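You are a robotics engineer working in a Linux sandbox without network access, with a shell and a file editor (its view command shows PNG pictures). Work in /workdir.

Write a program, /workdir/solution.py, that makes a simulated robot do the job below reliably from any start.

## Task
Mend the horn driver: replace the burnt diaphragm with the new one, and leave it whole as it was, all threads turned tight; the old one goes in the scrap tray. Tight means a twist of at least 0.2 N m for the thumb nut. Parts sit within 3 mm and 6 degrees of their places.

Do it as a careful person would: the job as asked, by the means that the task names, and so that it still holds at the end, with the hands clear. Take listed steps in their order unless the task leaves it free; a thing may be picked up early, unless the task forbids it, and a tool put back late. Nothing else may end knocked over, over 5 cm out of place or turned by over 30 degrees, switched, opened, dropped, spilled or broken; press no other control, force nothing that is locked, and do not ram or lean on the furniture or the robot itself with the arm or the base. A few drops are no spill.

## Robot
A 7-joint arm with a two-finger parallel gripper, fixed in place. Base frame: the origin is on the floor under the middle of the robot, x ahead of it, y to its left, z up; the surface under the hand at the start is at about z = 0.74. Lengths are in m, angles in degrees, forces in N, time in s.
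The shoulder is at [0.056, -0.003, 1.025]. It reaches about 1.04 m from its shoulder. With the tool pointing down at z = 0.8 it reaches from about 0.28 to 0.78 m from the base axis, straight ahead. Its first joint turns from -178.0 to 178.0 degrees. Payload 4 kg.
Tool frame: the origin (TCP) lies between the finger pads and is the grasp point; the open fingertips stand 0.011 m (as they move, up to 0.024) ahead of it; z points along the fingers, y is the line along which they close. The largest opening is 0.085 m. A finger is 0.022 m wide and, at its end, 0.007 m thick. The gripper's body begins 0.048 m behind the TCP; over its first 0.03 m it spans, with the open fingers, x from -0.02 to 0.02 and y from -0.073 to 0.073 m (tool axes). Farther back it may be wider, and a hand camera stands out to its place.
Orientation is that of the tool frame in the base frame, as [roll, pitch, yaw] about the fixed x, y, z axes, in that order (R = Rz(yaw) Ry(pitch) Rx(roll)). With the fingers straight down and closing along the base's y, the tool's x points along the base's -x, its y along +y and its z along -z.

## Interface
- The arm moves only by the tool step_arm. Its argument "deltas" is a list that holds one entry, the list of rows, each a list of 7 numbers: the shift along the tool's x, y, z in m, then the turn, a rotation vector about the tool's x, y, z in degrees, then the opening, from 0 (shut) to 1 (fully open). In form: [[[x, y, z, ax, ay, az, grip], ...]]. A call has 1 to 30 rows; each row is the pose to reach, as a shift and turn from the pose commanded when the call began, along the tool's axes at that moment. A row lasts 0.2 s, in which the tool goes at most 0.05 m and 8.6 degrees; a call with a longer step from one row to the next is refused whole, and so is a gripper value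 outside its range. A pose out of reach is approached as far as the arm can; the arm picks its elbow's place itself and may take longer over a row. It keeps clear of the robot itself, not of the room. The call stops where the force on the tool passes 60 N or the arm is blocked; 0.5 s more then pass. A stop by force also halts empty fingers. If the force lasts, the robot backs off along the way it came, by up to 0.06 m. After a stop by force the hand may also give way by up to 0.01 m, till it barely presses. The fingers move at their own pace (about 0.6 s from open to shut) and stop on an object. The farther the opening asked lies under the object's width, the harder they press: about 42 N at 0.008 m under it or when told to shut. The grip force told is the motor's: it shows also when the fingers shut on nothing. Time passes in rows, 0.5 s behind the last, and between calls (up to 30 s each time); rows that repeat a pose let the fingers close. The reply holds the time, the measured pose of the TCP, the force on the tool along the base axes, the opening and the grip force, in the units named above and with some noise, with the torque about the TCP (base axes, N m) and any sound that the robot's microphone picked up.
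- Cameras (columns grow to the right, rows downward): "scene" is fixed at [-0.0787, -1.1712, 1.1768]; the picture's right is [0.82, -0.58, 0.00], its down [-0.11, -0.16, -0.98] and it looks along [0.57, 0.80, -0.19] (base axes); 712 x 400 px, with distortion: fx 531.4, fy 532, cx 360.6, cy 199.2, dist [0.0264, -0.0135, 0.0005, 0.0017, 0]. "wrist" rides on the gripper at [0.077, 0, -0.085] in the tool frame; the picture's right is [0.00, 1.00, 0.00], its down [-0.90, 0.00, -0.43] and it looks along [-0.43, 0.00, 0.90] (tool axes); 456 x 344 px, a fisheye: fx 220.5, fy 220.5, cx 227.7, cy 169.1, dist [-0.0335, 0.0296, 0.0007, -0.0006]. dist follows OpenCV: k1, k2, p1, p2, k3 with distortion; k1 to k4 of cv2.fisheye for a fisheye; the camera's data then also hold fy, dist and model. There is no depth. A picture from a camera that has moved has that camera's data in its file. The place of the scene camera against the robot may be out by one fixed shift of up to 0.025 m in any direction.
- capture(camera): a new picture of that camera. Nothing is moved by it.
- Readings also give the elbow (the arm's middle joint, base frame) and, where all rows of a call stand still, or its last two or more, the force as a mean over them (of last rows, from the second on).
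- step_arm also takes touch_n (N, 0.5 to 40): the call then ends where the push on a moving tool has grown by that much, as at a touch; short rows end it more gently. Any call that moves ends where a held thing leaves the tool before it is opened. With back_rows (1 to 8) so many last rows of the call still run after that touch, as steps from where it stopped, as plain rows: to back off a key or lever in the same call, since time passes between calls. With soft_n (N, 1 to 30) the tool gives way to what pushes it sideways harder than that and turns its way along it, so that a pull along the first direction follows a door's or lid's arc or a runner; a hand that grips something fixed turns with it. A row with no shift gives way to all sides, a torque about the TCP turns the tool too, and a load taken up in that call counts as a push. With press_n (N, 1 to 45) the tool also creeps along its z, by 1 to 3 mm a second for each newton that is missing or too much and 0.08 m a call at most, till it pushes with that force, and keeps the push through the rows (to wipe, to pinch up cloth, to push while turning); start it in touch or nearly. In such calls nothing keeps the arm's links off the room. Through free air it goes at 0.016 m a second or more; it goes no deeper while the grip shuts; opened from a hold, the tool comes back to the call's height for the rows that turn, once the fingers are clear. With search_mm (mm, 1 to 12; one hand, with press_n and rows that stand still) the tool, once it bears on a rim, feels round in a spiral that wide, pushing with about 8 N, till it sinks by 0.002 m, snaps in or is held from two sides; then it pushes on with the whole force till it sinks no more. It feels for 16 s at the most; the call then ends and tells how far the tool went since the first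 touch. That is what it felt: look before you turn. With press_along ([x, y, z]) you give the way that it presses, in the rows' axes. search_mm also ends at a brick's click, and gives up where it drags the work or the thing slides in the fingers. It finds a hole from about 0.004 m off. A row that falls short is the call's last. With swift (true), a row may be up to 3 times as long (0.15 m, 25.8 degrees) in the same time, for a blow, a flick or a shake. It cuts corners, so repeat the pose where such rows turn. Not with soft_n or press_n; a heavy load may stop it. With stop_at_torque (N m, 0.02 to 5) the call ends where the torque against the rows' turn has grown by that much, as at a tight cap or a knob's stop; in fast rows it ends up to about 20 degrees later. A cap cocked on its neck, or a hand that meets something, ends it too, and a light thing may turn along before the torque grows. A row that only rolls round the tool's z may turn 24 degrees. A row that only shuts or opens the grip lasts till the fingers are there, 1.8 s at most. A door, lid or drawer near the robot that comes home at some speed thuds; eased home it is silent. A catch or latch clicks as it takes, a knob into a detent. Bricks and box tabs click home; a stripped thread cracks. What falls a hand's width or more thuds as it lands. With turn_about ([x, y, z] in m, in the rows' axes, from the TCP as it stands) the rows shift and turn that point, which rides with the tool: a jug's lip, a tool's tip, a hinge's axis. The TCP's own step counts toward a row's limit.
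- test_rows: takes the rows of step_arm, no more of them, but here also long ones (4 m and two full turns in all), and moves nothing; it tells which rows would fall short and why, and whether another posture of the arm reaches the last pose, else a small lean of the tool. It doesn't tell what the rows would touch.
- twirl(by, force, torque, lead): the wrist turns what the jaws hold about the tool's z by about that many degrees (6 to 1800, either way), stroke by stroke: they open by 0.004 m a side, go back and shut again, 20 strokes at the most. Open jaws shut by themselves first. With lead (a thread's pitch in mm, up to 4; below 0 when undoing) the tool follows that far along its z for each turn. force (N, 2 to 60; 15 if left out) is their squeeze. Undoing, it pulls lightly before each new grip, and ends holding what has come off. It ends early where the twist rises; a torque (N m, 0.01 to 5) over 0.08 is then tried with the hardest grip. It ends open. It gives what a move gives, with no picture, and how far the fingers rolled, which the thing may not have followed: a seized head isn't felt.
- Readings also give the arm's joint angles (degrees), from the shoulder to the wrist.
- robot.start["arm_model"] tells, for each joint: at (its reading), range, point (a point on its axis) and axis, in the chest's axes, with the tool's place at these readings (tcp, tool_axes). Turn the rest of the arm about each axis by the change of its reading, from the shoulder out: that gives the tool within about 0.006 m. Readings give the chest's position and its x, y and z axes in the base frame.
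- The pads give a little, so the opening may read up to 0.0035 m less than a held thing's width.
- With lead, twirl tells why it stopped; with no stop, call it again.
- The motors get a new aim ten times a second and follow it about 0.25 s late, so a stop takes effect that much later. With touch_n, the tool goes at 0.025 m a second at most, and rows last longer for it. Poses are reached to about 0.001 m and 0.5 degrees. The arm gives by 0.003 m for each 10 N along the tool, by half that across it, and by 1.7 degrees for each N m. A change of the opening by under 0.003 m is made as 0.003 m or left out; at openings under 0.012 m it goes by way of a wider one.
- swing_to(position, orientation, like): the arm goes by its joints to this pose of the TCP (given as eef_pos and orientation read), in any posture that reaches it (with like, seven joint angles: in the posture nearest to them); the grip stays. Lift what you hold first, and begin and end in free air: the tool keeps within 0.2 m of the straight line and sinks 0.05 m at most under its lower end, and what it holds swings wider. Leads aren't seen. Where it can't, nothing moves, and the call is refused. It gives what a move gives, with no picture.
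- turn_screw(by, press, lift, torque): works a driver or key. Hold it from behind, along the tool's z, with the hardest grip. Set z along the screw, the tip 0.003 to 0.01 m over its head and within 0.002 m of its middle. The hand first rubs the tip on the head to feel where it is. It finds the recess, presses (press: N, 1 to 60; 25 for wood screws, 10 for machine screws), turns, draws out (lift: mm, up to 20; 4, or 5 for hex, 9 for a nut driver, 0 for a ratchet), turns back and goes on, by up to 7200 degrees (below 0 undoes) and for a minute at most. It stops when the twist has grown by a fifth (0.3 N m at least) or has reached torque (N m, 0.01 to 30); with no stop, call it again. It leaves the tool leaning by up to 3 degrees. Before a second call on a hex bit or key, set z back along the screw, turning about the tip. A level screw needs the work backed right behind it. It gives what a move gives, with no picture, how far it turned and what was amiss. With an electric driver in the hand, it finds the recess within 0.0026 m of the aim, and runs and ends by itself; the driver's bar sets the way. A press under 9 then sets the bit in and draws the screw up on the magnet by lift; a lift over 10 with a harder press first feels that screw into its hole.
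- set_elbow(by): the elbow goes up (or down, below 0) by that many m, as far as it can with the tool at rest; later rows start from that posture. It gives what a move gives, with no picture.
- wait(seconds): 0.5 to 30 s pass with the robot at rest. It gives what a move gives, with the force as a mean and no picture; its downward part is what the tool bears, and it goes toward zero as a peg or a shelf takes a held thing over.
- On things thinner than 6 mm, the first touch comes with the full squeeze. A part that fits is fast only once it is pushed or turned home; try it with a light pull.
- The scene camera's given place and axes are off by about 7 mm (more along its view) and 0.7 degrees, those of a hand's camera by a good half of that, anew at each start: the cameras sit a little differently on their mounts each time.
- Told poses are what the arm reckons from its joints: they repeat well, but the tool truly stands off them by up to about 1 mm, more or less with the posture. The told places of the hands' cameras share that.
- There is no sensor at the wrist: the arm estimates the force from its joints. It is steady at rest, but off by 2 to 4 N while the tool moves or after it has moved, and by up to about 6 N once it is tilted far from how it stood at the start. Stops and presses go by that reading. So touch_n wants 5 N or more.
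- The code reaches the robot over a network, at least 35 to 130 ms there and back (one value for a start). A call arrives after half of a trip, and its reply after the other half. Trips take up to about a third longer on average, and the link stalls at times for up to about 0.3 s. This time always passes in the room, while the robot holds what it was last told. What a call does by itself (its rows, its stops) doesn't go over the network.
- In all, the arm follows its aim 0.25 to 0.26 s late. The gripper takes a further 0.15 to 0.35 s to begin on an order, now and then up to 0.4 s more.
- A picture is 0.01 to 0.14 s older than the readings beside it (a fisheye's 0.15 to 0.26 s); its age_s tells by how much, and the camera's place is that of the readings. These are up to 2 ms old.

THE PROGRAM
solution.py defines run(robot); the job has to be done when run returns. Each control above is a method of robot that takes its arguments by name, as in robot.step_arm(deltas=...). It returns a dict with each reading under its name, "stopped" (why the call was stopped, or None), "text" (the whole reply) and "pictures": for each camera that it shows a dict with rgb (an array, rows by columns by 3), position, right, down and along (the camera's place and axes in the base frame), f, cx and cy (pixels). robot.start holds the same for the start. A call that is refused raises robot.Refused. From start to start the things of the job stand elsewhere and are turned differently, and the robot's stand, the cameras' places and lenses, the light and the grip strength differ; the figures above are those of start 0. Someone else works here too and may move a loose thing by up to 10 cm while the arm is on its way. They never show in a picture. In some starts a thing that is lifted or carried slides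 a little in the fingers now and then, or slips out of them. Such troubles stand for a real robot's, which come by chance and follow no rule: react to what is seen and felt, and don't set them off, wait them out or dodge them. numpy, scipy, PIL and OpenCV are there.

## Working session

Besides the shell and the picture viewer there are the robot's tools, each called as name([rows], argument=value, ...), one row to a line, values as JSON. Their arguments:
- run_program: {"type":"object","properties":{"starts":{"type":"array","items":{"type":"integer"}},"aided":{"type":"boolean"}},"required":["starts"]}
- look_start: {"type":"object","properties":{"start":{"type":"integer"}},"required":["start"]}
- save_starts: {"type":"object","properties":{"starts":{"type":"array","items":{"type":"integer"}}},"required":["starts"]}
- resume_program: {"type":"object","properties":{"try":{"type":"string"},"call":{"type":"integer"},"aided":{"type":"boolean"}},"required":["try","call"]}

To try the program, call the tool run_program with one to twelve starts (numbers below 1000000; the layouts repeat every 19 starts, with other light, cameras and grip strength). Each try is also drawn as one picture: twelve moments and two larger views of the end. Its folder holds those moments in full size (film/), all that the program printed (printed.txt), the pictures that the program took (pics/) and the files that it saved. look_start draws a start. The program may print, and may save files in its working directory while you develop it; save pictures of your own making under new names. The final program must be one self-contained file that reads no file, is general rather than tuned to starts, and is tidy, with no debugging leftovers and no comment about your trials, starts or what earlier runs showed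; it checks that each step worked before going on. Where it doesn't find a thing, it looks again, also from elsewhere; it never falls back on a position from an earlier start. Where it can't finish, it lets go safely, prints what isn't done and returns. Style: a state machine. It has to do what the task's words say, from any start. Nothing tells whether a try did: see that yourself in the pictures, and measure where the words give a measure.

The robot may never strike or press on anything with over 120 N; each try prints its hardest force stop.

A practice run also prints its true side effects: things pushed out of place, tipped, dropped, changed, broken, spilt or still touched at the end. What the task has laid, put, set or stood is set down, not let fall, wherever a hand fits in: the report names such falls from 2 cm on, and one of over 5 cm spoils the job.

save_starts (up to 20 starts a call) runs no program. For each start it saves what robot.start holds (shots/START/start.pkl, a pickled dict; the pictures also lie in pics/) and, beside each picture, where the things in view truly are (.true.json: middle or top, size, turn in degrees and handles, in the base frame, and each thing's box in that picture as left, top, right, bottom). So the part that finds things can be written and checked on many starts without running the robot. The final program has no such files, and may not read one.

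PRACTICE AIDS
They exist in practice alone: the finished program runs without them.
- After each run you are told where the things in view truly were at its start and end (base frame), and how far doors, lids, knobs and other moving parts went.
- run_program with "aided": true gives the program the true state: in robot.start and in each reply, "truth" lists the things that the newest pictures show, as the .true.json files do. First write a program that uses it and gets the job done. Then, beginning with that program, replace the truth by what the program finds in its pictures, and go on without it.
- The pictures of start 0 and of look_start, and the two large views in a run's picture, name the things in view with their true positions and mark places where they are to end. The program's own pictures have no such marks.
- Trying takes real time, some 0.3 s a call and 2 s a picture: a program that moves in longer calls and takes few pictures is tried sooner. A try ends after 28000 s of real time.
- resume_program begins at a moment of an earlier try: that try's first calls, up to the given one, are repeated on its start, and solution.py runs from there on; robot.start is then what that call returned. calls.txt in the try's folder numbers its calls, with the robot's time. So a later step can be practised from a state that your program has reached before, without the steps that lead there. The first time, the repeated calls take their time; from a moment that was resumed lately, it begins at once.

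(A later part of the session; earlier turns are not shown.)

```bash
cd /workdir && cat src/e_arm.py src/f_bench.py
```

```text
# ---------------------------------------------------------------- the arm

FULL_OPENING = 85 * MM
YAW_RANGE = 160
FLIP = pose(turn=(180, 0, 0))


class Setback(Exception):
    """A step did not go as planned."""


def tool_pose(place, yaw, lean=(0, 0)):
    """The tool pointing down, its camera toward the yaw, and then leant about the base's x and y."""
    return pose(place, (*lean, 0)) @ pose(turn=UP * yaw) @ FLIP


def backed(tool, distance):
    return tool @ pose(-UP * distance)


class Arm:
    def __init__(self, robot):
        self.robot = robot
        model = robot.start['arm_model']
        base, shoulder, _, elbow, _, wrist, _ = np.array(model['point'])
        self.shoulder = np.array(robot.start['chest position']) + (*base[:2], shoulder[2])
        self.hand_length = np.linalg.norm(wrist - model['tcp'])
        self.span = np.linalg.norm(elbow - shoulder) + np.linalg.norm(wrist - elbow) - 4 * MM
        self.grip = FULL_OPENING
        self.read(robot.start)
        self.mount = inverse(self.tool) @ camera_pose(robot.start['pictures']['wrist'])
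        self.correction = np.eye(4)
        self.shunned = []

    def read(self, reply, aim=None, trust=0.5):
        """Takes in a reply, and draws the commanded pose toward the measured one by the trust."""
        self.tool = pose(reply['eef_pos'], Rotation.from_euler('xyz', reply['orientation'], degrees=True)
                         .as_rotvec(degrees=True))
        self.opening, self.gripping = reply['opening'], reply['gripper_force'] > 1
        self.stopped = reply['stopped'] or ''
        miss = np.eye(4) if aim is None else inverse(aim) @ self.tool
        if aim is None or self.stopped or (trust and np.linalg.norm(miss[:3, 3]) > 2.5 * MM):
            self.aim = self.tool
        else:
            self.aim = aim @ pose(trust * miss[:3, 3], trust * turn_of(miss))

    def azimuth(self, place):
        return bearing(place - self.shoulder)

    def values(self, tool):
        """A tool pose as place, yaw and lean, with the yaw as the wrist has to turn to it."""
        lean = turn_between(UP, -tool[:3, 2])
        azimuth = self.azimuth(tool[:3, 3])
        yaw = bearing(pose(turn=-lean)[:3, :3] @ tool[:3, 0])
        return np.array([*tool[:3, 3], azimuth + wrap(yaw - azimuth), *lean[:2]])

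    def twist(self, tool):
        """How far the wrist is turned from its middle in this pose."""
        return self.values(tool)[3] - self.azimuth(tool[:3, 3])

    def upright(self, place, twist=0):
        """The tool pointing down at a place, or leant as far as reach needs it."""
        return self.within_reach(tool_pose(place, self.azimuth(place) + twist))

    def stretch(self, tool):
        return np.linalg.norm(tool[:3, 3] - self.hand_length * tool[:3, 2] - self.shoulder)

    def reaches(self, tool):
        return 0.34 < self.stretch(tool) < self.span and abs(self.twist(tool)) <= YAW_RANGE

    def within_reach(self, tool):
        """The pose leant outward by as little as it takes to reach it."""
        axis = heading(self.azimuth(tool[:3, 3]) - 90)
        for angle in np.arange(0, 45, 0.5):
            leant = nudged(tool, turn=axis * angle)
            if self.stretch(leant) < self.span:
                break
        return leant

    def is_at(self, tool):
        miss = inverse(tool) @ self.tool
        return np.linalg.norm(miss[:3, 3]) < 3 * MM and np.linalg.norm(turn_of(miss)) < 2.5

    def send(self, rows, trust=0.5, **options):
        rows = [[*map(float, row), float(self.grip / FULL_OPENING)] for row in rows]
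        aim = self.aim @ pose(rows[-1][:3], rows[-1][3:6])
        self.read(self.robot.step_arm(deltas=[rows], **options), aim, trust)

    def between(self, start, end, step):
        """The poses after the start and up to the end, in rows of at most this step."""
        first, last = self.values(start), self.values(end)
        turn = abs(last[3] - first[3]) + 1.5 * np.linalg.norm(last[4:] - first[4:])
        count = int(np.ceil(max(np.linalg.norm(last[:3] - first[:3]) / step, turn / 8.2, 1)))
        return [tool_pose(way[:3], way[3], way[4:]) for way in np.linspace(first, last, count + 1)[1:]]

    def move(self, *ways, step=0.03, **options):
        """Moves through the poses, till the last or till something stops it."""
        poses = [row for pair in zip((self.aim, *ways), ways) for row in self.between(*pair, step)]
        for first in range(0, len(poses), 20):
            steps = [inverse(self.aim) @ row for row in poses[first:first + 20]]
            self.send([[*row[:3, 3], *turn_of(row)] for row in steps], **options)
            if self.stopped:
                break

    def feel(self, goal, step=1.5 * MM, force=5):
        """Moves gently toward the goal, and tells whether it met something."""
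        self.move(goal, step=step, touch_n=force, trust=0)
        return 'force' in self.stopped

        self.grip = min(opening, FULL_OPENING)
        self.send([[0] * 6], trust=0)

    def stroke(self, opening, twist, pitch=0.0):
        """Sets the grip, then rolls to this twist of the wrist, following a thread of this pitch."""
        self.grip = opening
        angle = self.twist(self.aim) - twist
        self.send([[0, 0, pitch * turned / 360, 0, 0, turned]
                   for turned in np.linspace(0, angle, int(np.ceil(abs(angle) / 23)) + 1)], trust=0)

    def feel_for_hole(self):
        self.send([[0] * 6] * 3, press_n=8, search_mm=3)
        self.aim = self.tool

    def twirl_tight(self, torque):
        """Turns the nut between the fingers on, and tells whether the twist has reached the torque."""
        self.read(self.robot.twirl(by=720, force=20, torque=torque, lead=PITCH / MM))
        self.grip = self.opening
        return 'torque asked' in self.stopped

    def swing(self, tool):
        self.read(self.robot.swing_to(
            position=tool[:3, 3].tolist(), like=[0, 0, 0, 95, 0, 60, 0],
            orientation=Rotation.from_matrix(tool[:3, :3]).as_euler('xyz', degrees=True).tolist()))

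    def look(self):
        return View(self.robot.capture(camera='wrist')['pictures']['wrist'], self.mount, self.correction, self.opening)


# ---------------------------------------------------------------- what stands where

class Place(Enum):
    SEAT = 'in its seat'
    LOOSE = 'loose on its stud'
    BENCH = 'on the bench'
    TRAY = 'in the scrap tray'
    HAND = 'in the hand'
    ASTRAY = 'lying astray'
    LOST = 'not to be found'


@dataclass(eq=False)
class Part:
    kind: Kind
    seat: np.ndarray
    place: Place
    pose: np.ndarray

    @property
    def middle(self):
        return placed(self.pose, self.kind.middle)


class Bench:
    """All that is known of the bench and the things on it. The room is a chart of how far each
    cell is from anything that is not bare table or mat."""

    def __init__(self, driver, mat, tray, room, grey):
        self.driver, self.mat, self.tray, self.room, self.grey = driver, mat, tray, room, grey
        self.nuts = [Part(NUT, seat_of(NUT, stud), Place.SEAT, driver @ seat_of(NUT, stud)) for stud in STUDS]
        self.stack = {kind: Part(kind, seat_of(kind), Place.SEAT, driver @ seat_of(kind))
                      for kind in (COVER, FELT, RING, GASKET, BURNT, NEW)}
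        self.stack[NEW].place = Place.LOST
        self.layers = [self.stack[kind] for kind in (NEW, GASKET, RING, FELT, COVER)]
        self.parts = [*self.nuts, *self.stack.values()]

    @property
    def level(self):
        """The height of the mat's top."""
        return self.driver[2, 3] - MAGNET_HEIGHT

    def beneath(self, part):
        """The part that this one rests on in the mended driver."""
        return self.stack[COVER] if part.kind is NUT else self.layers[self.layers.index(part) - 1]

    def steps(self):
        """What is left to do, in order: pairs of a part and the place that it has to get to."""
        burnt = self.stack[BURNT]
        if burnt.place is Place.TRAY:
            missing = list(itertools.dropwhile(lambda part: part.place is Place.SEAT, self.layers))
            off = [part for part in (*self.nuts, *missing[:0:-1]) if missing and part.place in (Place.SEAT, Place.LOOSE)]
        else:
            missing = self.layers
            off = [part for part in (*self.nuts, *missing[:0:-1]) if part.place is not Place.BENCH]
        nuts = [nut for nut in self.nuts if missing or nut.place is not Place.SEAT]
        return ([(part, Place.BENCH) for part in off] + [(burnt, Place.TRAY)] * (burnt.place is not Place.TRAY)
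                + [(part, Place.SEAT) for part in (*missing, *nuts)])

    def move_driver(self, driver):
        for part in self.parts:
            if part.place in (Place.SEAT, Place.LOOSE):
                part.pose = driver @ inverse(self.driver) @ part.pose
        self.driver = driver
        self.mat[2, 3] = self.tray[2, 3] = self.level

    def members(self, without=None):
        """The magnet and the parts that are in their seats."""
        return [(MAGNET, np.eye(4))] + [(part.kind.shape, part.seat) for part in self.lying(without)
                                        if part.place is Place.SEAT]

    def lying(self, without=None):
        return [part for part in self.parts if part is not without and part.place not in (Place.HAND, Place.LOST)]

    def bodies(self, without=None):
        return [(MAGNET, self.driver), (TRAY, self.tray)] + [(part.kind.shape, part.pose) for part in self.lying(without)]

    def neighbours(self, part):
        """The bodies that may hide some of a part."""
        return [(shape, frame) for shape, frame in self.bodies(part) if apart(frame[:3, 3], part.middle) < 0.18]

    def hidden(self, part, eye):
        """The share of a part that other things hide from the eye."""
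        skin = placed(part.pose, part.kind.skin[::5])
        return np.any([shape.hides(placed(inverse(frame), skin), placed(inverse(frame), eye))
                       for shape, frame in self.bodies(part)], 0).mean()

    def lookalikes(self, part):
        return [(other.kind.shape, other.pose) for other in self.lying(part)
                if not other.kind.shade and abs(other.kind.colour[0] - part.kind.colour[0]) < 30]

    def columns(self, without=None):
        """Upright cylinders (middle, radius, top) that enclose everything."""
        columns = [(self.driver[:3, 3], 0.076, self.driver[2, 3] + 0.055), (self.tray[:3, 3], 0.088, self.level + 0.025)]
        for part in self.lying(without):
            skin = placed(part.pose, part.kind.skin)
            columns.append((part.middle, apart(skin, part.middle).max(), skin[:, 2].max()))
        return columns

    def beyond_mat(self, places):
        """How far each place lies outside the mat (below 0: on it)."""
        return (np.abs(placed(inverse(self.mat), places)[..., :2]) - MAT_HALF).max(-1)

    def in_tray(self, places):
        return (np.abs(placed(inverse(self.tray), places)[..., :2]) < (0.058, 0.053)).all(-1)

    def lies_in_tray(self, part):
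        return self.in_tray(part.middle) and part.middle[2] < self.level + 0.03

    def floor(self, places):
        return self.level + np.where(self.in_tray(places), TRAY_FLOOR, -MAT_HEIGHT * (self.beyond_mat(places) > 0))

    def gaps(self, points, without=None):
        """How far each point is from the table and all that is on it."""
        gaps = points[:, 2] - self.level + MAT_HEIGHT
        for shape, frame in [(MAT, self.mat), *self.bodies(without)]:
            near = (gaps < 0.17) & ((apart(points, frame[:3, 3]) < 0.11) | (shape is MAT))
            if near.any():
                gaps[near] = np.minimum(gaps[near], shape.distance(placed(inverse(frame), points[near])))
        return gaps

    def relief(self, place, part):
        """A chart of the height of what a part could rest on round this place."""
        near = apart(CHART, place) < 0.07 + part.kind.radius * MM
        levels = self.level + np.arange(-9, 130, 2) * MM
        filled = self.gaps((CHART[near][:, None] + np.outer(levels, UP)).reshape(-1, 3), part) < 0
        heights = np.full(near.shape, self.level, np.float32)
        heights[near] = (filled.reshape(-1, len(levels)) * levels).max(1) + MM
        return heights

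    def hand_clearance(self, tool, openings, without=None):
        """The least room that the hand has beyond its margins."""
        points, margins = hand_skin(*openings)
        return (self.gaps(placed(tool, points), without) - margins).min()

    def over_mat(self, places):
        """The nearest places over which the hand keeps clear of the things behind and beside the mat."""
        return placed(self.mat, np.clip(placed(inverse(self.mat), places), (-0.42, -0.25, -1), (0.42, 0.13, 1)))

    def overhang(self, tool):
        """How far the hand sticks out behind or beside the mat, where other things stand."""
        points = placed(tool, hand_skin(FULL_OPENING)[0][::5])
        along, back = placed(inverse(self.mat), points)[:, :2].T
        back -= 0.5 * (points[:, 2] - self.level)
        return max((back - MAT_HALF[1]).max(), (np.abs(along) - MAT_HALF[0] - 0.08).max(), 0)

    def off_seat(self, part):
        """A part's pose as seen from its seat."""
        return inverse(self.driver @ part.seat) @ part.pose

    def place_of(self, part):
        """What a part's pose makes of it."""
        miss = self.off_seat(part)
        if np.hypot(*miss[:2, 3]) < 2.6 * MM and tilt_of(miss) < 5:
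            if part.kind is NUT and miss[2, 3] < THREAD_LENGTH + 3.5 * MM:
                return Place.LOOSE
            if abs(miss[2, 3]) < 2.6 * MM and (part.kind is not COVER or abs(wrap(bearing(miss[:, 0]), 120)) < 4):
                return Place.SEAT
        if tilt_of(part.pose) < 4 and abs(part.pose[2, 3] - self.floor(part.middle)) < 3 * MM:
            skin = placed(part.pose, part.kind.skin)
            if min(shape.distance(placed(inverse(frame), skin)).min() for shape, frame in self.bodies(part)) > 5 * MM:
                return Place.BENCH
        return Place.ASTRAY

    def spots(self, part, start):
        """Free, flat places for a part, each with a cost, those nearest to the start first."""
        radius = part.kind.radius * MM
        places = CHART[::6, ::6].reshape(-1, 3)
        beyond = self.beyond_mat(places)
        free = (self.room[::6, ::6].ravel() > radius + 0.015) & (np.abs(beyond) > radius + 0.018)
        free &= (beyond < 0) | ((places[:, 0] < self.mat[0, 3]) & (beyond < 0.11))
        way = (places - start)[:, :2]
        costs = np.linalg.norm(way, axis=1) + 0.04 * (beyond > 0) + np.maximum(places[:, 0] - self.mat[0, 3], 0)
        for middle, size, top in self.columns(part):
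            tall = top > self.level + 0.05
            free &= apart(places, middle) > size + radius + (0.045 if tall else 0.03)
            if apart(middle, start) > size + 0.03:
                along = np.clip(way @ (middle - start)[:2] / ((way ** 2).sum(1) + 1e-9), 0, 1)
                costs += 0.08 * (np.linalg.norm(along[:, None] * way - (middle - start)[:2], axis=1) < size + radius)
        return [(costs[index], places[index] + UP * self.floor(places[index]))
                for index in np.argsort(costs) if free[index]]


# ---------------------------------------------------------------- choosing holds

SQUEEZE, SOFT_SQUEEZE, SPARE, HOVER = 9 * MM, 15 * MM, 14 * MM, 60 * MM
MOST_LEAN = 62
DETOUR = 400


@dataclass(eq=False)
class Grasp:
    """A way to hold a part: its pose in the tool frame, its width there, the opening from which
    the fingers shut, the tilt at which it can be set down (0 is upright), and how awkward it is."""
    hold: np.ndarray
    width: float
    opening: float
    rest: float
    cost: float
    sure: bool = True

    @property
    def openings(self):
        return self.opening, self.width

    @property
    def straight(self):
        return tilt_of(self.hold) > 172 and self.hold[2, 3] > fingertip(self.width)


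def stance(kind, hold, rest):
    """The tool's pose, leant by as little as can be, when the held part rests at this tilt over the origin."""
    axis = (FLIP @ hold)[:3, 2]
    tool = pose(turn=(rest - tilt_of(FLIP @ hold)) * heading(bearing(axis) + 90)) @ FLIP
    middle = placed(tool @ hold, kind.middle)
    return nudged(tool, (-middle[0], -middle[1], -placed(tool @ hold, kind.skin)[:, 2].min()))


def off_floor(tool, openings):
    """Whether the hand keeps its margins to a floor at the height of the origin."""
    points, margins = hand_skin(*openings)
    return (placed(tool, points)[:, 2] > margins).all()


def can_rest(kind, hold, rest, openings):
    tool = stance(kind, hold, rest)
    return 180 - tilt_of(tool) <= MOST_LEAN and off_floor(tool, openings)


def resting(kind, grasp):
    """The tool's pose when the held part, or else the hand, meets the floor."""
    tool = stance(kind, grasp.hold, grasp.rest)
    return nudged(tool, -UP * placed(tool, hand_skin(*grasp.openings)[0])[:, 2].min(initial=0))


def usual_grasp(kind):
    width = kind.bands[0][0] * MM
    return Grasp(inverse(pose(UP * (kind.tips * MM + fingertip(width))) @ FLIP), width, width + SPARE, 0, 0)


@lru_cache(None)
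def other_grasps(kind):
    """Holds from all round the closing line, for a part that lies on its side, head or askew."""
    grasps = []
    rests = {NUT: (0, 85), COVER: (0, 72), NEW: (0, 58, 70), BURNT: (0,)}.get(kind, (0, 58))
    for (size, bottom, top), pitch, depth, offset, spare in itertools.product(
            kind.bands, range(-180, 180, 6), (12, 7, 4, 1, -2), (0, -5, 5), (SPARE, SPARE / 2)):
        width = size * MM
        hold = inverse(pose(UP * (bottom + top) / 2 * MM, (0, pitch, 0)) @ FLIP
                       @ pose((offset * MM, 0, depth * MM - fingertip(width))))
        line = placed(hold, np.outer(np.arange(bottom + 0.25, top, 0.5) * MM, UP))
        touch = 0.5 * ((np.abs(line[:, 0]) < 10 * MM) & (line[:, 2] < fingertip(width) - MM)).sum()
        if touch < 4:
            continue
        rest = next((rest for rest in rests if can_rest(kind, hold, rest, (width + spare, width))), None)
        cost = 40 + 3 * (10 - min(touch, 10)) + 25 * (spare < SPARE) + abs(offset) + max(4 - depth, 0)
        if rest is not None:
            cost += (180 - tilt_of(stance(kind, hold, rest))) ** 2 / 80
        grasps.append(Grasp(hold, width, width + spare, rest, cost))
    return grasps


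def pose_cost(arm, bench, tool):
    """How awkward a pose is to get to, about in degrees of turning."""
    stretch = arm.stretch(tool)
    failures = sum(apart(failed[:3, 3], tool[:3, 3]) < 0.04 and np.linalg.norm(turn_of(inverse(failed) @ tool)) < 25
                   for failed in arm.shunned)
    return (0.1 * abs(arm.values(tool)[3] - arm.values(arm.aim)[3]) + 1500 * bench.overhang(tool) + 150 * failures
            + 1000 * max(stretch - arm.span + 0.012, 0) + 400 * max(0.46 - stretch, 0))


def spun(bench, part, grasps):
    """These grasps from all round the part's axis: for each its cost, the tool's pose and itself."""
    tilt = tilt_of(part.pose)
    if 5 < tilt < 175:
        first = bearing(part.pose[2, :2])
    else:
        first = 0 if part.kind is COVER else bearing(bench.driver[:3, 0] @ part.pose[:3, :3])
    for spin in first + np.arange(0, 360, 15):
        frame = part.pose @ pose(turn=UP * spin)
        slope = np.degrees(np.arcsin(min(abs(frame[2, 1]), 1)))
        for grasp in grasps:
            lean = np.degrees(np.arccos(np.clip(-frame[2, :3] @ grasp.hold[2, :3], -1, 1)))
            if lean <= MOST_LEAN and slope < 45:
                detour = 0 if grasp.rest == 0 else DETOUR / 2 if (grasp.rest or 180) < tilt - 15 else DETOUR
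                yield grasp.cost + detour + lean ** 2 / 80 + slope, frame @ inverse(grasp.hold), grasp


def pinches(part):
    """Grasps across any level line, by which a part is moved out of a tight place as it lies."""
    skin = placed(part.pose, part.kind.skin)
    for yaw, lean, depth, offset in itertools.product(range(0, 360, 10), (0, -12, 12, -24, 24, -36, 36),
                                                      (9, 5, 2, -10), (0, -5, 5)):
        tips = tool_pose(part.middle, yaw) @ pose(turn=(0, lean, 0)) @ pose((offset * MM, 0, depth * MM))
        local = placed(inverse(tips), skin)
        between = local[(np.abs(local[:, 0]) < 10 * MM) & (local[:, 2] < -MM)]
        if len(between) < 10:
            continue
        left, right = (between[between[:, 1] * side > (between[:, 1] * side).max() - MM].mean(0) for side in (-1, 1))
        width = right[1] - left[1]
        skew = np.linalg.norm(turn_between(unit(right - left), (0, 1, 0)))
        if skew < 22 and width < FULL_OPENING - SPARE:
            tool = tips @ pose((0, (left[1] + right[1]) / 2, -fingertip(width)))
            cost = DETOUR + 60 + 2 * skew + lean ** 2 / 80 + abs(offset) + 3 * (9 - depth)
            yield cost, tool, Grasp(None, round(width, 3), round(width + 0.65 * SPARE, 3), None, cost)


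def plan_grasp(arm, bench, part, options, suits):
    """The best of these options that is clear all the way, as a grasp and the tool's pose for it, or None."""
    best = np.inf, None
    for cost, tool, grasp in sorted(options, key=lambda option: option[0]):
        if cost >= best[0]:
            break
        if (not (arm.reaches(tool) and arm.reaches(backed(tool, 0.02)))
                or part.kind.shape.distance(placed(inverse(part.pose) @ tool, hand_skin(grasp.width + 4 * MM)[0])).min() < MM
                or any(bench.hand_clearance(backed(tool, back), grasp.openings[:1 if back else 2], part) < 0
                       for back in (0, 0.015, 0.035))):
            continue
        found = Grasp(inverse(tool) @ part.pose, grasp.width, grasp.opening,
                      tilt_of(part.pose) if grasp.rest is None else grasp.rest, cost)
        room = bench.hand_clearance(nudged(tool, UP * 0.008), grasp.openings[:1], part)
        hidden = sum(bench.hidden(part, (backed(tool, back) @ arm.mount)[:3, 3]) for back in (0, HOVER))
        cost += pose_cost(arm, bench, tool) + 3000 * max(0.007 - room, 0) + 80 * hidden
        if cost < best[0]:
            best = min(best, (cost + 100 * (not suits(found)), (found, tool)), key=lambda option: option[0])
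    return best[1]


def plan_fit(arm, bench, part, grasp):
    """The turn of the held part about its axis at which the hand has room at its seat, or None."""
    spins = [0] if part.kind is COVER else np.arange(0, 360, 60) - bearing(grasp.hold[0, :2])
    options = []
    for spin in spins if grasp.straight else []:
        tool = bench.driver @ part.seat @ pose(turn=UP * spin) @ inverse(grasp.hold)
        if arm.reaches(tool) and bench.hand_clearance(tool, grasp.openings, part) > -MM:
            options.append((pose_cost(arm, bench, tool), spin))
    return min(options)[1] if options else None


def next_holds(bench, part, grasp):
    """The tool's poses for the easiest hold of a part that has been set down aslant over the origin."""
    lying = Part(part.kind, part.seat, Place.ASTRAY, resting(part.kind, grasp) @ grasp.hold)
    for _, tool, other in sorted(spun(bench, lying, other_grasps(part.kind)), key=lambda option: option[0]):
        if off_floor(tool, other.openings):
            return [tool, tool @ pose(turn=UP * 180)]
    return []


def plan_set_down(arm, bench, part, grasp):
    """Where on the bench, and at what yaw, to set the held part down: a frame for resting(). A part
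    that is not upright yet needs room for its next hold, too."""
    def has_room(tool):
        return arm.reaches(tool) and bench.hand_clearance(nudged(tool, UP * 0.018), grasp.openings[:1], part) > 0.007

    rest = resting(part.kind, grasp)
    onward = next_holds(bench, part, grasp) if grasp.rest > 5 else []
    best = np.inf, None
    for cost, spot in bench.spots(part, arm.aim[:3, 3]):
        if 1000 * cost >= best[0]:
            break
        for yaw in arm.values(arm.aim)[3] + np.arange(0, 360, 20):
            frame = pose(spot, UP * yaw)
            tool = frame @ rest
            if arm.stretch(nudged(tool, UP * 0.07)) < arm.span and arm.reaches(tool):
                radial = abs(heading(yaw) @ heading(arm.azimuth(spot))) * (not grasp.straight)
                total = 1000 * cost + 3 * pose_cost(arm, bench, tool) + 150 * radial
                if total < best[0] and has_room(tool):
                    total += min((2 * pose_cost(arm, bench, frame @ way) if has_room(frame @ way) else DETOUR
                                  for way in onward), default=0)
                    best = min(best, (total, frame), key=lambda option: option[0])
    if best[1] is None:
        raise Setback(f'there is no free place for the {part.kind.name}')
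    return best[1]


def plan_scrap(arm, bench, grasp):
    """Where in the tray to lay the held diaphragm: a frame for resting(), leant if reach needs it."""
    rest = resting(BURNT, grasp)
    points, margins = hand_skin(grasp.opening)
    best = np.inf, None
    for x, y, yaw in itertools.product(range(-24, 25, 6), range(-18, 19, 6), range(0, 360, 30)):
        frame = pose(placed(bench.tray, (x * MM, y * MM, TRAY_FLOOR)), UP * (bearing(bench.tray[:, 0]) + yaw))
        raised = nudged(frame @ rest, UP * 0.025)
        lean = turn_of(arm.within_reach(raised) @ inverse(raised))
        frame = nudged(frame, UP * BURNT.radius * MM * np.sin(np.radians(np.linalg.norm(lean))), lean)
        tool = frame @ rest
        cost = np.hypot(x, y) + 4 * np.linalg.norm(lean)
        if cost < best[0] and arm.reaches(tool):
            room = (TRAY.distance(placed(inverse(bench.tray) @ nudged(tool, UP * 0.008), points)) - margins).min()
            cost += pose_cost(arm, bench, tool) + 4000 * max(0.008 - room, 0)
            if cost < best[0] and room > 2 * MM:
                best = cost, frame
    return best[1]


def route(arm, bench, goal, load):
    """Poses that take the hand and its load (points in the tool frame) over all that is in the way."""
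    points = np.vstack([hand_skin(round(arm.grip, 3))[0][::2], load])
    ways = [arm.aim, *arm.between(arm.aim, goal, 0.025)]
    columns = bench.columns() + [(bench.driver[:3, 3], np.inf, bench.level + 0.008)]
    heights = []
    for way in ways:
        world = placed(way, points)
        heights.append(way[2, 3] + max((top + 0.011 - world[apart(world, middle) < size + 0.012, 2]).max(initial=0)
                                       for middle, size, top in columns))
    heights = np.minimum(np.maximum.accumulate(heights), np.maximum.accumulate(heights[::-1])[::-1])
    heights = np.max([heights, [*heights[1:], 0], [0, *heights[:-1]]], 0)
    return [arm.within_reach(nudged(way, UP * (height - way[2, 3]))) for way, height in zip(ways, heights)] + [goal]
```

```bash
cd /workdir && grep -n "" runs/021_start144/out.txt | cut -c1-200 | tail -75
```

```text
312:    p180 fit_held 0.56 err [0.3 0.2 0.4] tilt 179.9/180 hold [-5.3 -0.  15.8] open 13.6 
313:FIT THUMB NUT (HAND) call 600 t 1645 real 3429
314:SET_DOWN THUMB NUT (HAND) call 600 t 1645 real 3429
315:    p181 fit_held 0.68 err [-0.6  0.2  0.3] tilt 85.0/85 hold [-5.4  0.1 15.8] open 13.6 
316:    touch -0.4 lateral [-0.  -0.3] at [ 543.  -100.2  771.7] tw 91 [ 57.7 -11.6] [-71.4, 95.4, -78.4, 78.1, 31.5, 67.3, 92.0]
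317:SEARCH THUMB NUT (LOST) call 607 t 1666 real 3466
318:    p185 study 0.68 err [-0.3 -0.1 -0.4] tilt 89.9/90 hint [562. -76.] cpu 9
319:LOCATE THUMB NUT (ASTRAY) call 618 t 1688 real 3503
320:    grasp w 25.0 open 39.0 rest 85 at [553.4 -66.3 776.4] tw 87 [ 0.1 -0. ] cpu 38
321:    p186 fit_lying 0.73 err [-0.2 -0.3 -0.4] tilt 89.9/90 
322:TAKE THUMB NUT (ASTRAY) call 620 t 1720 real 3567
323:    p187 fit_lying 0.69 err [ 0.  -1.  -0.4] tilt 89.9/90 
324:    shut to 26.0 force 37.0
325:    p188 fit_held 0.63 err [-0.5 -1.1 -0.3] tilt 89.9/90 hold [-23.9   0.2  17.1] open 26.0 
326:FIT THUMB NUT (HAND) call 626 t 1726 real 3578
327:SET_DOWN THUMB NUT (HAND) call 626 t 1726 real 3578
328:    p189 fit_held 0.67 err [ 0.1 -0.8 -0.7] tilt 85.2/85 hold [-24.    0.3  17.1] open 26.0 
329:    touch -1.0 lateral [ 0.5 -0.3] at [549.3 -67.7 778.2] tw 87 [ 5. -1.] [-43.7, 61.2, -59.6, 94.8, 55.3, 57.4, 46.4]
330:SEARCH THUMB NUT (LOST) call 632 t 1738 real 3598
331:    p193 study 0.66 err [-0.4  0.2  0.5] tilt 90.2/90 hint [558. -74.] cpu 11
332:LOCATE THUMB NUT (ASTRAY) call 642 t 1757 real 3629
333:    grasp w 25.0 open 39.0 rest 85 at [550.3 -64.9 777.3] tw 87 [-0.2  0. ] cpu 51
334:    p194 fit_lying 0.69 err [-0.4 -0.   0.5] tilt 90.2/90 
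335:TAKE THUMB NUT (ASTRAY) call 644 t 1790 real 3706
336:    p195 fit_lying 0.71 err [-0.4  0.1  0.5] tilt 90.2/90 
337:    shut to 25.6 force 37.0
338:    p196 fit_held 0.60 err [ 0.4 -0.4 -0.5] tilt 90.1/90 hold [-23.6   0.3  17.1] open 25.6 
339:FIT THUMB NUT (HAND) call 650 t 1796 real 3717
340:SET_DOWN THUMB NUT (HAND) call 650 t 1796 real 3717
341:    p197 fit_held 0.64 err [ 0.2 -0.8  0.3] tilt 84.9/85 hold [-23.7   0.5  17.1] open 25.6 
342:    touch -0.1 lateral [ 0.3 -0.2] at [549.2 -67.8 778. ] tw 87 [ 4.8 -0.9] [-44.0, 62.2, -61.3, 94.6, 56.9, 59.1, 45.1]
343:SEARCH THUMB NUT (LOST) call 656 t 1808 real 3739
344:    p201 study 0.67 err [0.3 0.5 0.6] tilt 90.0/90 hint [558. -74.] cpu 11
345:LOCATE THUMB NUT (ASTRAY) call 666 t 1826 real 3774
346:    grasp w 25.0 open 39.0 rest 85 at [549.9 -64.6 777.5] tw 87 [-0.  0.] cpu 54
347:    p202 fit_lying 0.71 err [0.5 0.5 0.6] tilt 90.0/90 
348:TAKE THUMB NUT (ASTRAY) call 668 t 1858 real 3855
349:    p203 fit_lying 0.73 err [ 0.4 -1.3  0.6] tilt 90.0/90 
350:    shut to 26.0 force 35.4
351:    p204 fit_held 0.60 err [-0.1 -0.2  0.7] tilt 90.0/90 hold [-23.5   0.1  16.6] open 26.0 
352:FIT THUMB NUT (HAND) call 674 t 1865 real 3867
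353:SET_DOWN THUMB NUT (HAND) call 674 t 1865 real 3867
354:    p205 fit_held 0.65 err [ 0.4 -0.5  0.7] tilt 85.0/85 hold [-23.4   0.3  16.6] open 26.0 
355:    touch 0.3 lateral [-0.1  0.4] at [549.  -68.2 777.6] tw 88 [ 5.  -0.9] [-44.3, 62.3, -61.7, 95.0, 57.4, 59.0, 45.0]
356:SEARCH THUMB NUT (LOST) call 680 t 1876 real 3888
357:    p209 study 0.60 err [-0.7 -0.2  0.5] tilt 91.0/90 hint [556. -74.] cpu 11
358:LOCATE THUMB NUT (ASTRAY) call 690 t 1894 real 3921
359:    grasp w 25.0 open 39.0 rest 85 at [549.1 -65.1 777.1] tw -93 [-1.   0.2] cpu 52
360:    p210 fit_lying 0.66 err [ 0.1 -0.4  0.5] tilt 91.0/90 
361:TAKE THUMB NUT (ASTRAY) call 692 t 1926 real 4001
362:    p211 fit_lying 0.59 err [0.1 0.1 0.5] tilt 91.0/90 
363:    shut to 25.6 force 37.4
364:    p212 fit_held 0.56 err [ 0.5 -0.3  0.6] tilt 90.9/90 hold [22.4  0.2 16.9] open 25.6 
365:FIT THUMB NUT (HAND) call 698 t 1933 real 4011
366:SET_DOWN THUMB NUT (HAND) call 698 t 1933 real 4011
367:    p213 fit_held 0.64 err [0.6 0.8 0.3] tilt 85.2/84 hold [22.2  0.1 16.9] open 25.6 
368:    touch -0.1 lateral [-0.2  0.1] at [549.4 -69.4 777.6] tw -93 [ 4.7 -0.9] [-24.5, 46.3, -21.4, 96.0, 16.1, 40.5, -103.9]
369:SEARCH THUMB NUT (LOST) call 704 t 1944 real 4029
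370:    p217 study 0.65 err [0.  0.1 0.6] tilt 90.2/90 hint [558. -74.] cpu 12
371:LOCATE THUMB NUT (ASTRAY) call 714 t 1963 real 4066
372:    grasp w 25.0 open 39.0 rest 85 at [549.6 -65.9 777.4] tw -93 [-0.2  0. ] cpu 62
373:    p218 fit_lying 0.70 err [0.7 0.4 0.6] tilt 90.2/90 
374:TAKE THUMB NUT (ASTRAY) call 716 t 1995 real 4157
375:    p219 fit_lying 0.59 err [0.1 0.8 0.6] tilt 90.2/90 
376:    shut to 26.0 force 35.0
377:    p220 fit_held 0.52 err [-0.1  0.5  0.2] tilt 90.1/90 hold [22.5  0.1 16.7] open 26.0 
378:FIT THUMB NUT (HAND) call 722 t 2002 real 4169
379:SET_DOWN THUMB NUT (HAND) call 722 t 2002 real 4169
380:    p221 fit_held 0.64 err [0.4 0.8 0.4] tilt 85.0/85 hold [22.3  0.2 16.7] open 26.0 
381:    touch 0.4 lateral [-0.7 -0.1] at [549.4 -69.3 777.5] tw -92 [ 4.8 -0.9] [-24.5, 46.2, -21.1, 96.0, 15.8, 40.5, -102.7]
382:SEARCH THUMB NUT (LOST) call 728 t 2013 real 4190
383:    p225 study 0.58 err [0.5 0.1 0.3] tilt 89.5/90 hint [558. -74.] cpu 11
384:GIVE_UP THUMB NUT (ASTRAY) call 738 t 2031 real 4224
385:WITHDRAW THUMB NUT (ASTRAY) call 738 t 2031 real 4224
386:END 739 2043.8 4234 left 1 the thumb nut has slipped out
```

```bash
cd /workdir && grep -n "" runs/021_start144/out.txt | cut -c1-170 | sed -n '1,3p;255,312p'; ls dev; cat dev/mc2.py; ls runs/021_start144 runs/021_start144/* | head -30
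```

```text
1:SURVEY () call 0 t 0 real 0
2:    p1 chart_bench 1.00 err [-3. -2.  0.] yaw 1.0 mat [612.3  29. ] -89 tray [ 667.1 -272.5] true [([0.615, 0.04, 0.744], -90.0)] cpu 6
3:CALIBRATE () call 4 t 9 real 28
255:    >> 507 twirl {'fingers rolled': 9.0, 'strokes': 2} the twist at the wrist rose to the torque asked for [-6.1, 60.0, -50.4, 56.7, 42.7, 79.5, -32.2]
256:    p155 fit_driver 0.54 err [-0.3 -0.4 -0.1] yaw 1.3 
257:    p155 fit_on_stud 0.57 err [-0.7 -0.3 -0.8] tilt 0.0/0 rise -0.7 
258:LOCATE THUMB NUT (BENCH) call 510 t 1392 real 2962
259:    grasp w 25.0 open 39.0 rest 0 at [511.2 176.1 780.7] tw -27 [-0.  0.] cpu 0
260:    p156 fit_lying 0.77 err [ 0.9  0.9 -0.1] tilt 0.0/0 
261:TAKE THUMB NUT (BENCH) call 512 t 1395 real 2966
262:    p157 fit_lying 0.71 err [ 0.1  0.3 -0.1] tilt 0.0/0 
263:    shut to 24.8 force 33.1
264:    p158 fit_held 0.58 err [-0.3  0.5  0. ] tilt 0.1/0 hold [-0.9  0.1 32.9] open 24.8 
265:FIT THUMB NUT (HAND) call 518 t 1401 real 2977
266:    p159 fit_held 0.51 err [-0.6  0.5 -0.3] tilt 0.3/0 hold [-1.4  0.1 32.9] open 24.8 
267:    p159 fit_driver 0.58 err [ 0.1  0.7 -0.1] yaw 1.4 
268:    p160 fit_held 0.50 err [-1.1  0.5 -0.3] tilt 0.3/0 hold [-1.4  0.2 32.9] open 24.8 
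269:    p160 fit_driver 0.61 err [ 0.2  0.8 -0.1] yaw 1.3 
270:    touch 6.8 lateral [-0.3  0.5] at [567.4 119.8 883.8] tw -34 [-0.2 -0. ] [-12.6, 45.9, -48.0, 83.3, 35.9, 66.6, -61.6]
271:    >> 526 step_arm {'the tool went since the first touch': [-0.0007, -0.0001, -0.007]} stopped in row 3: it sank and bears again, or is held from two sides; the comm
272:    p161 fit_driver 0.62 err [ 0.1  0.8 -0.1] yaw 1.6 
273:    p161 fit_on_stud 0.63 err [ 0.1 -0.7  1. ] tilt 0.0/0 rise 7.1 
274:SCREW THUMB NUT (LOOSE) call 529 t 1417 real 3010
275:    p162 fit_driver 0.54 err [ 0.4  1.4 -0.1] yaw 1.1 
276:    p162 fit_on_stud 0.61 err [ 0.1 -0.1 -0. ] tilt 0.0/0 rise 6.1 
277:    stroke torques [-0.09, -0.12, -0.21, -0.15, -0.24, -0.11, 0.02]
278:    >> 551 twirl {'fingers rolled': 1.0, 'strokes': 2} the twist at the wrist rose to the torque asked for [-9.9, 45.0, -41.8, 84.2, 31.9, 63.3, -26.3]
279:    p163 fit_driver 0.54 err [ 0.1 -1.1 -0.1] yaw 1.0 
280:    p163 fit_on_stud 0.65 err [ 0.1 -1.3 -0.6] tilt 0.0/0 rise -0.5 
281:LOCATE THUMB NUT (BENCH) call 554 t 1518 real 3214
282:    grasp w 25.0 open 39.0 rest 0 at [608.  -74.4 780.7] tw 17 [0. 0.] cpu 0
283:    p164 fit_lying 0.72 err [ 0.   0.5 -0.1] tilt 0.0/0 
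284:TAKE THUMB NUT (BENCH) call 556 t 1522 real 3218
285:    p165 fit_lying 0.64 err [-0.2 -0.2 -0.1] tilt 0.0/0 
286:    shut to 25.6 force 36.0
287:    p166 fit_held 0.51 err [-0.8 -0.3 -0.7] tilt 0.1/0 hold [-1.   0.2 32.9] open 25.6 
288:FIT THUMB NUT (HAND) call 562 t 1528 real 3228
289:    >> 563 step_arm {} stopped in row 9: the held thing left the tool; the commanded pose is now the measured one [-22.7, 48.9, -44.9, 72.2, 33.9, 72.2, 4.1]
290:  SETBACK the thumb nut has slipped out | at [622.3  -9.  902.4] [26.2  0.1  0. ] [-22.7, 48.9, -44.9, 72.2, 33.9, 72.2, 4.1] stopped in row 9: the held thing left th
291:SEARCH THUMB NUT (LOST) call 563 t 1531 real 3232
292:    p170 study 0.68 err [-0.4  0.2 -1. ] tilt 72.2/71 hint [692.  -2.] cpu 11
293:LOCATE THUMB NUT (ASTRAY) call 573 t 1548 real 3261
294:    grasp w 25.0 open 39.0 rest 85 at [686.4  -5.4 779.9] tw 12 [12.8  8.8] cpu 36
295:    p171 fit_lying 0.63 err [-1.   0.7 -1. ] tilt 72.2/71 
296:TAKE THUMB NUT (ASTRAY) call 575 t 1581 real 3324
297:    p172 fit_lying 0.59 err [-1.3 -0.  -1. ] tilt 72.2/71 
298:    shut to 24.8 force 40.7
299:    p173 fit_held 0.55 err [-1.2  0.5 -0.5] tilt 72.3/72 hold [21.8  0.3 24.1] open 24.8 
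300:FIT THUMB NUT (HAND) call 581 t 1588 real 3338
301:SET_DOWN THUMB NUT (HAND) call 581 t 1588 real 3338
302:    >> 582 step_arm {} stopped in row 5: the held thing left the tool; the commanded pose is now the measured one [-20.5, 68.0, -44.5, 48.0, 28.8, 81.0, 18.5]
303:  SETBACK the thumb nut has slipped out | at [681.7 -11.2 815.1] [27.8 11.8  7.2] [-20.5, 68.0, -44.5, 48.0, 28.8, 81.0, 18.5] stopped in row 5: the held thing left t
304:SEARCH THUMB NUT (LOST) call 582 t 1593 real 3345
305:    p177 study 0.68 err [ 0.2  0.1 -0.1] tilt 180.0/180 hint [652.   4.] cpu 12
306:LOCATE THUMB NUT (ASTRAY) call 592 t 1610 real 3382
307:    grasp w 14.0 open 28.0 rest 85 at [646.4  -9.4 786.2] tw -80 [35.6  5.7] cpu 13
308:    p178 fit_lying 0.61 err [ 0.2 -0.2  0.3] tilt 180.0/180 
309:TAKE THUMB NUT (ASTRAY) call 594 t 1638 real 3417
310:    p179 fit_lying 0.55 err [-0.   0.6  0.8] tilt 180.0/180 
311:    shut to 13.6 force 32.3
312:    p180 fit_held 0.56 err [0.3 0.2 0.4] tilt 179.9/180 hold [-5.3 -0.  15.8] open 13.6 
a.py
aided.py
base.py
bm.sh
bm_before.txt
drops.py
dry.py
dry2.py
dry3.py
e1.py
e2.py
e3.py
e4.py
e5.py
e6.py
e7.py
e8.py
e9.py
edit.py
fallback_018.py
handview.py
harness.py
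lab.py
mc.py
mc2.py
mont.py
pick.py
stat.py
stub.py
t1.py
t2.py
t3.py
t4.py
t5.py
t6.py
t7.py
u1.py
u2.py
u3.py
u4.py
v1.py
v2.py
v3.py
v4.py
v5.py
v6.py
v7.py
v8.py
v9.py
w1.py
w2.py
w3.py
w4.py
w5.py
w6.py
w7.py
w8.py
x_drop.py
x_mix.py
x_near.py
x_quick.py
x_recheck.py
# Monte Carlo: how many holds does it take to stand a dropped part up?
from dry import *
import collections
def lie(b,p,xy,tilt,d):
    T=pose([*xy[:2],0],tilt*heading(d))@pose(-p.kind.middle); T[2,3]+=b.floor(xy)-placed(T,p.kind.skin)[:,2].min(); return T
seed,N=int(sys.argv[1]),int(sys.argv[2]); rng=np.random.default_rng(seed); cnt=collections.Counter()
for i in range(N):
    n=[19,25,33,35,23,29][i%6]; r,j=make(n); b=j.bench; o=b.nuts[1]; o.place=Place.HAND
    o.pose=pose(b.spots(o,b.driver[:3,3]+.1*heading(rng.uniform(0,360)))[0][1]); o.place=Place.BENCH
    p=b.nuts[0] if rng.random()<.75 else b.stack[NEW] if rng.random()<.5 else b.stack[RING]
    while True:
        tilt=rng.choice([72,72,90,90,180] if p.kind is NUT else [150,90] if p.kind is NEW else [90]); xy=b.driver[:3,3]+rng.uniform(.09,.2)*heading(rng.uniform(0,360))
        T=lie(b,p,xy,tilt,rng.uniform(0,360))
        if apart(b.over_mat(xy),xy)<1e-6 and b.gaps(placed(nudged(T,UP*.001),p.kind.skin),p).min()>0: break
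    p.pose=T; j.part=p; j.goal=Place.BENCH; t0=time.time(); hist=[]
    try:
        for k in range(6):
            p.place=Place.ASTRAY; j.arm.aim=j.vantage(p.middle*(1,1,0),.17,rng.uniform(-100,100))
            g,tool=j.choose_grasp(); j.arm.aim=tool; p.place=Place.HAND; f=plan_set_down(j.arm,b,p,g); hist.append((round(tilt_of(p.pose)),round(g.rest)))
            if g.rest<5: break
            T=f@resting(p.kind,g)@g.hold; t=g.rest
            if p.kind is NUT and t<110: t=rng.choice([72,90]) if t>80 else 72
            elif p.kind is not NUT and t<71: break
            p.pose=lie(b,p,placed(T,p.kind.middle),t,bearing(T[:,2])+90+rng.normal()*8)
        else: hist.append('LOOP')
    except Setback as e: hist.append(str(e))
    cnt[len(hist) if not isinstance(hist[-1],str) else hist[-1]]+=1
    if len(hist)>2 or isinstance(hist[-1],str): print(i,n,p.kind.name,round(apart(xy,b.driver[:3,3])*1e3),'az',round(bearing(xy-b.driver[:3,3])),'rel',round(wrap(bearing(T[:,2])-bearing(xy-b.driver[:3,3]))),round(tilt_of(T)),'ear',round(wrap(bearing(xy-b.driver[:3,3])-bearing(b.driver[:,0]),120)),b.driver[:2,3],hist,'%.0fs'%(time.time()-t0),flush=True)
print(cnt)
runs/021_start144/calls.txt
runs/021_start144/film.png
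runs/021_start144/log.pkl
runs/021_start144/out.txt
runs/021_start144/printed.txt
runs/021_start144/solution.py

runs/021_start144:
calls.txt
film
film.png
log.pkl
out.txt
pics
printed.txt
solution.py

runs/021_start144/film:
00_0s.png
01_45s.png
02_112s.png
03_172s.png
04_270s.png
05_433s.png
06_649s.png
07_1024s.png
08_1225s.png
09_1434s.png
10_1789s.png
11_2044s.png
```

```bash
cd /workdir && cat dev/harness.py; cat dev/x_mix.py; cat dev/stat.py | head -60
```

```text
# ================= development harness (not part of the final program)
import pickle, time, traceback, random
_f = open('out.txt', 'w'); _T0 = time.time(); PICS = []; NOW = dict(truth=[], t=0, calls=0, tag='', reply=None)
np.set_printoptions(precision=1, suppress=True, linewidth=200)
def log(*a): print(*a, file=_f, flush=True)
def mm(x): return (np.array(x) * 1e3).round(1)
class Proxy:
    def __init__(s, robot): s.robot = robot; s.start = robot.start; s.Refused = robot.Refused
    def __getattr__(s, name):
        def call(**k):
            NOW['calls'] += 1
            try: r = getattr(s.robot, name)(**k)
            except s.Refused as e: log('    REFUSED', name, str(e)[:300]); raise
            if name == 'capture':
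                NOW['truth'] = r.get('truth', [])
                if SAVE: PICS.append(dict(tag=NOW['tag'], cam=k['camera'], pic=r['pictures'][k['camera']], truth=NOW['truth'], opening=JOB.arm.opening, corr=JOB.arm.correction, mount=JOB.arm.mount, t=NOW['t'], driver=None if JOB.bench is None else JOB.bench.driver))
            elif 'time_s' in r:
                NOW['t'] = r['time_s']; NOW['reply'] = r
                extra = {q: r[q] for q in r if q not in ('stopped', 'text', 'time_s', 'eef_pos', 'orientation', 'wrist_force', 'torque', 'opening', 'gripper_force', 'joint angles', 'elbow', "joints allow a turn about the tool's z of", 'chest position', 'chest axes', 'truth', 'pictures', 'arm_model', 'mean force', 'stops so far') and not q.startswith('stopped in row')}
                if extra or (r['stopped'] and 'as much as was asked' not in r['stopped']): log('    >>', NOW['calls'], name, str(extra)[:400], r['stopped'], r['joint angles'])
            return r
        return call
def true_err(kind, frame):
    ts = [t for t in NOW['truth'] if t['name'] == kind.name and 'centre' in t]
    if not ts: return 'no truth'
    mid = placed(frame, kind.middle); t = min(ts, key=lambda t: np.linalg.norm(t['centre'] - mid)); c = np.array(t['centre'])
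    if kind is COVER: c = c - 0.0153 * heading(t['yaw'] + 90)
    return f"err {mm(mid - c)} tilt {tilt_of(frame):.1f}/{t['tilt']}" + (f" yaw {wrap(bearing(frame[:, 0]) - t['yaw'] - 90, 120):.1f}" if kind is COVER else '')
def watch(name, tell):
    f = globals()[name]
    def g(*a, **k):
        t0 = time.process_time(); r = f(*a, **k); dt = time.process_time() - t0
        log('   ', f'p{len(PICS) - 1}', name, tell(r, *a), f'cpu {dt:.0f}' if dt > 3 else ''); return r
    globals()[name] = g
def drv(fit):
    m = [t for t in NOW['truth'] if t['name'] == 'driver magnet' and 'centre' in t]
    return f'{fit.support:.2f} ' + (f"err {mm(fit.pose[:3, 3] - [*m[0]['centre'][:2], .804])} yaw {wrap(bearing(fit.pose[:, 0]) - m[0]['yaw'] - 90, 120):.1f}" if m else '')
watch('fit_lying', lambda r, v, b, p: f'{r.support:.2f} {true_err(p.kind, r.pose)}')
watch('fit_on_stud', lambda r, v, b, p: f'{r.support:.2f} {true_err(p.kind, r.pose)} rise {mm(r.pose[2, 3] - b.driver[2, 3] - .041)}')
watch('fit_held', lambda r, v, b, p, g, o: f'{r.support:.2f} {true_err(p.kind, r.pose)} hold {mm((inverse(v.tool) @ r.pose)[:3, 3])} open {mm(o)}')
_best = Study.best
def best(s):
    t0 = time.process_time(); r = _best(s); log('   ', f'p{len(PICS) - 1} study {r.support:.2f} {true_err(s.kind, r.pose)} hint {mm(s.hint[:2])} cpu {time.process_time() - t0:.0f}'); return r
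Study.best = best
_set_grip = Arm.set_grip
def set_grip(s, opening):
    _set_grip(s, opening)
    if NOW.get('state') == 'take' and opening < JOB.grasp.width: log('    shut to', mm(s.opening), 'force', NOW['reply']['gripper_force'])
Arm.set_grip = set_grip
watch('fit_driver', lambda r, *a: drv(r))
watch('calibrate_camera', lambda r, *a: f'{drv(r[0])} corr {mm(r[1][:3, 3])} {turn_of(r[1])}')
watch('chart_bench', lambda b, *a: b and f"{drv(Fit(1, b.driver))} mat {mm(b.mat[:2, 3])} {bearing(b.mat[:, 0]):.0f} tray {mm(b.tray[:2, 3])} true {[(t.get('centre'), t['yaw']) for t in NOW['truth'] if t['name'] in ('grey bench mat', 'scrap tray') and 'centre' in t]}")
def wrap_state(name):
    f = getattr(Job, name)
    def g(s):
        NOW['tag'] = name + (' ' + s.part.kind.name if s.part else ''); NOW['state'] = name
        if name != 'choose': log(f"{NOW['tag'].upper()} ({s.part.place.name if s.part else ''}) call {NOW['calls']} t {NOW['t']:.0f} real {time.time() - _T0:.0f}")
        if time.time() - _T0 > CAP: raise RuntimeError('out of time')
        hook(s, name)
        try: return f(s)
        except (Setback, s.robot.Refused) as e: log('  SETBACK', e, '| at', mm(s.arm.tool[:3, 3]), s.arm.values(s.arm.tool)[3:], NOW['reply']['joint angles'], s.arm.stopped[:90]); raise
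    setattr(Job, name, g)
for _s in State:
    if _s is not State.DONE: wrap_state(_s.name.lower())
_touch = Job.touch_down
def touch_down(s, target, *a):
    r = _touch(s, target, *a); log('    touch', mm(r), 'lateral', mm(s.arm.tool[:2, 3] - target[:2, 3]), 'at', mm(target[:3, 3]), 'tw %.0f' % s.arm.twist(target), s.arm.values(target)[4:], NOW['reply']['joint angles']); return r
Job.touch_down = touch_down
_choose = Job.choose_grasp
def choose_grasp(s):
    t0 = time.process_time(); g, tool = _choose(s); log('    grasp w', mm(g.width), 'open', mm(g.opening), 'rest', g.rest, 'at', mm(tool[:3, 3]), 'tw %.0f' % s.arm.twist(tool), s.arm.values(tool)[4:], 'cpu %.0f' % (time.process_time() - t0)); return g, tool
Job.choose_grasp = choose_grasp
def hook(job, name): pass
SAVE = True; CAP = 4500
def run(robot):
    global JOB, RNG
    RNG = random.Random(int(robot.start['pictures']['wrist']['rgb'].sum()))
    JOB = Job(Proxy(robot))
    try: JOB.run()
    except Exception: log(traceback.format_exc())
    finally:
        log('END', NOW['calls'], NOW['t'], round(time.time() - _T0), 'left', len(JOB.bench.steps()) if JOB.bench else None, JOB.trouble)
        pickle.dump(PICS, open('log.pkl', 'wb'))
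_stroke = Arm.stroke
def stroke(s, opening, twist, pitch=0.0):
    _stroke(s, opening, twist, pitch)
    if pitch: NOW.setdefault('tq', []).append(NOW['reply']['torque'][2])
    elif twist == 0 and NOW.get('tq'): log('    stroke torques', NOW['tq'][-7:]); NOW['tq'] = []
Arm.stroke = stroke
_travel = Job.travel
DROPS = dict(n=0, last=None)
def travel(s, goal, opening=None):
    arm = s.arm
    key = (id(s.part), s.goal)
    if s.holding and key != DROPS['last'] and NOW['state'] in ('set_down', 'fit', 'scrap') and apart(goal[:3, 3], arm.aim[:3, 3]) > 0.03:
        DROPS['last'] = key
        if RNG.random() < (0.42 if s.part.kind is NUT else 0.2) and DROPS['n'] < 4:
            ways = route(arm, s.bench, goal, placed(s.grasp.hold, s.part.kind.skin))
            cum = np.cumsum([0] + [np.linalg.norm(a[:3, 3] - b[:3, 3]) for a, b in zip([arm.aim] + ways, ways)])[1:]
            k = int(np.searchsorted(cum, cum[-1] * RNG.uniform(0.1, 0.9))); k = min(max(k, 2), len(ways) - 1)
            grip = arm.grip
            arm.move(*ways[:k - 1])
            arm.grip = s.grasp.width + 0.006
            arm.move(*ways[k - 1:k + 1]); arm.send([[0] * 6] * 3); arm.set_grip(grip)
            DROPS['n'] += 1
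            log('  INJECTED DROP', s.part.kind.name, mm(arm.tool[:3, 3]), 'from driver', mm(apart(arm.tool[:3, 3], s.bench.driver[:3, 3])), 'gripping', arm.gripping)
            s.check_hold()
    return _travel(s, goal, opening)
Job.travel = travel
import sys,re,glob,collections,numpy as np
S=collections.defaultdict(list)
for f in sorted(glob.glob(f'/workdir/runs/{sys.argv[1]}_*/out.txt')):
    tag=''; run=f.split('/')[-2][4:]
    for l in open(f):
        if re.match('[A-Z]',l): tag=l.split(' call')[0]; head=l.strip()
        if 'INJECT' in l or 'SETBACK' in l or 'REFUSED' in l or 'Traceback' in l or l.startswith('END') or ('>>' in l and 'twirl' not in l) or (l.startswith('SEARCH') and 'call 18 ' not in l) or ('study' in l and 'call 18 ' not in head): print(run,'|',tag if l[0]==' ' else '','|',l.strip()[:210])
        m=re.match(r'\s+p(\d+) (\w+) ([\d.]+) err \[([^\]]+)\]',l)
        if m: S[m[2],re.sub(r' \(.*','',tag) if m[2]!='fit_driver' else ''].append((float(m[3]),*map(float,m[4].split()),run,m[1]))
        m=re.match(r'\s+touch ([-\d.]+) lateral \[([^\]]+)\]',l)
        if m: S['touch',re.sub(r' \(.*','',tag)].append((float(m[1]),*map(float,m[2].split()),0,run,''))
if len(sys.argv)>2:
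  for k in sorted(S):
    a=np.array([r[:4] for r in S[k]]); h=np.hypot(a[:,1],a[:,2]); w=S[k][a[:,0].argmin()]; e=S[k][h.argmax()]
    print(f'{k[0]:12s} {k[1]:26s} n{len(a):3d} sup {a[:,0].min():.2f} {np.median(a[:,0]):.2f} {a[:,0].max():.2f} ({w[4][5:]}p{w[5]}) xy {np.median(h):.1f} {h.max():.1f} ({e[4][5:]}p{e[5]}) z {a[:,3].min():.1f} {a[:,3].max():.1f}')
```

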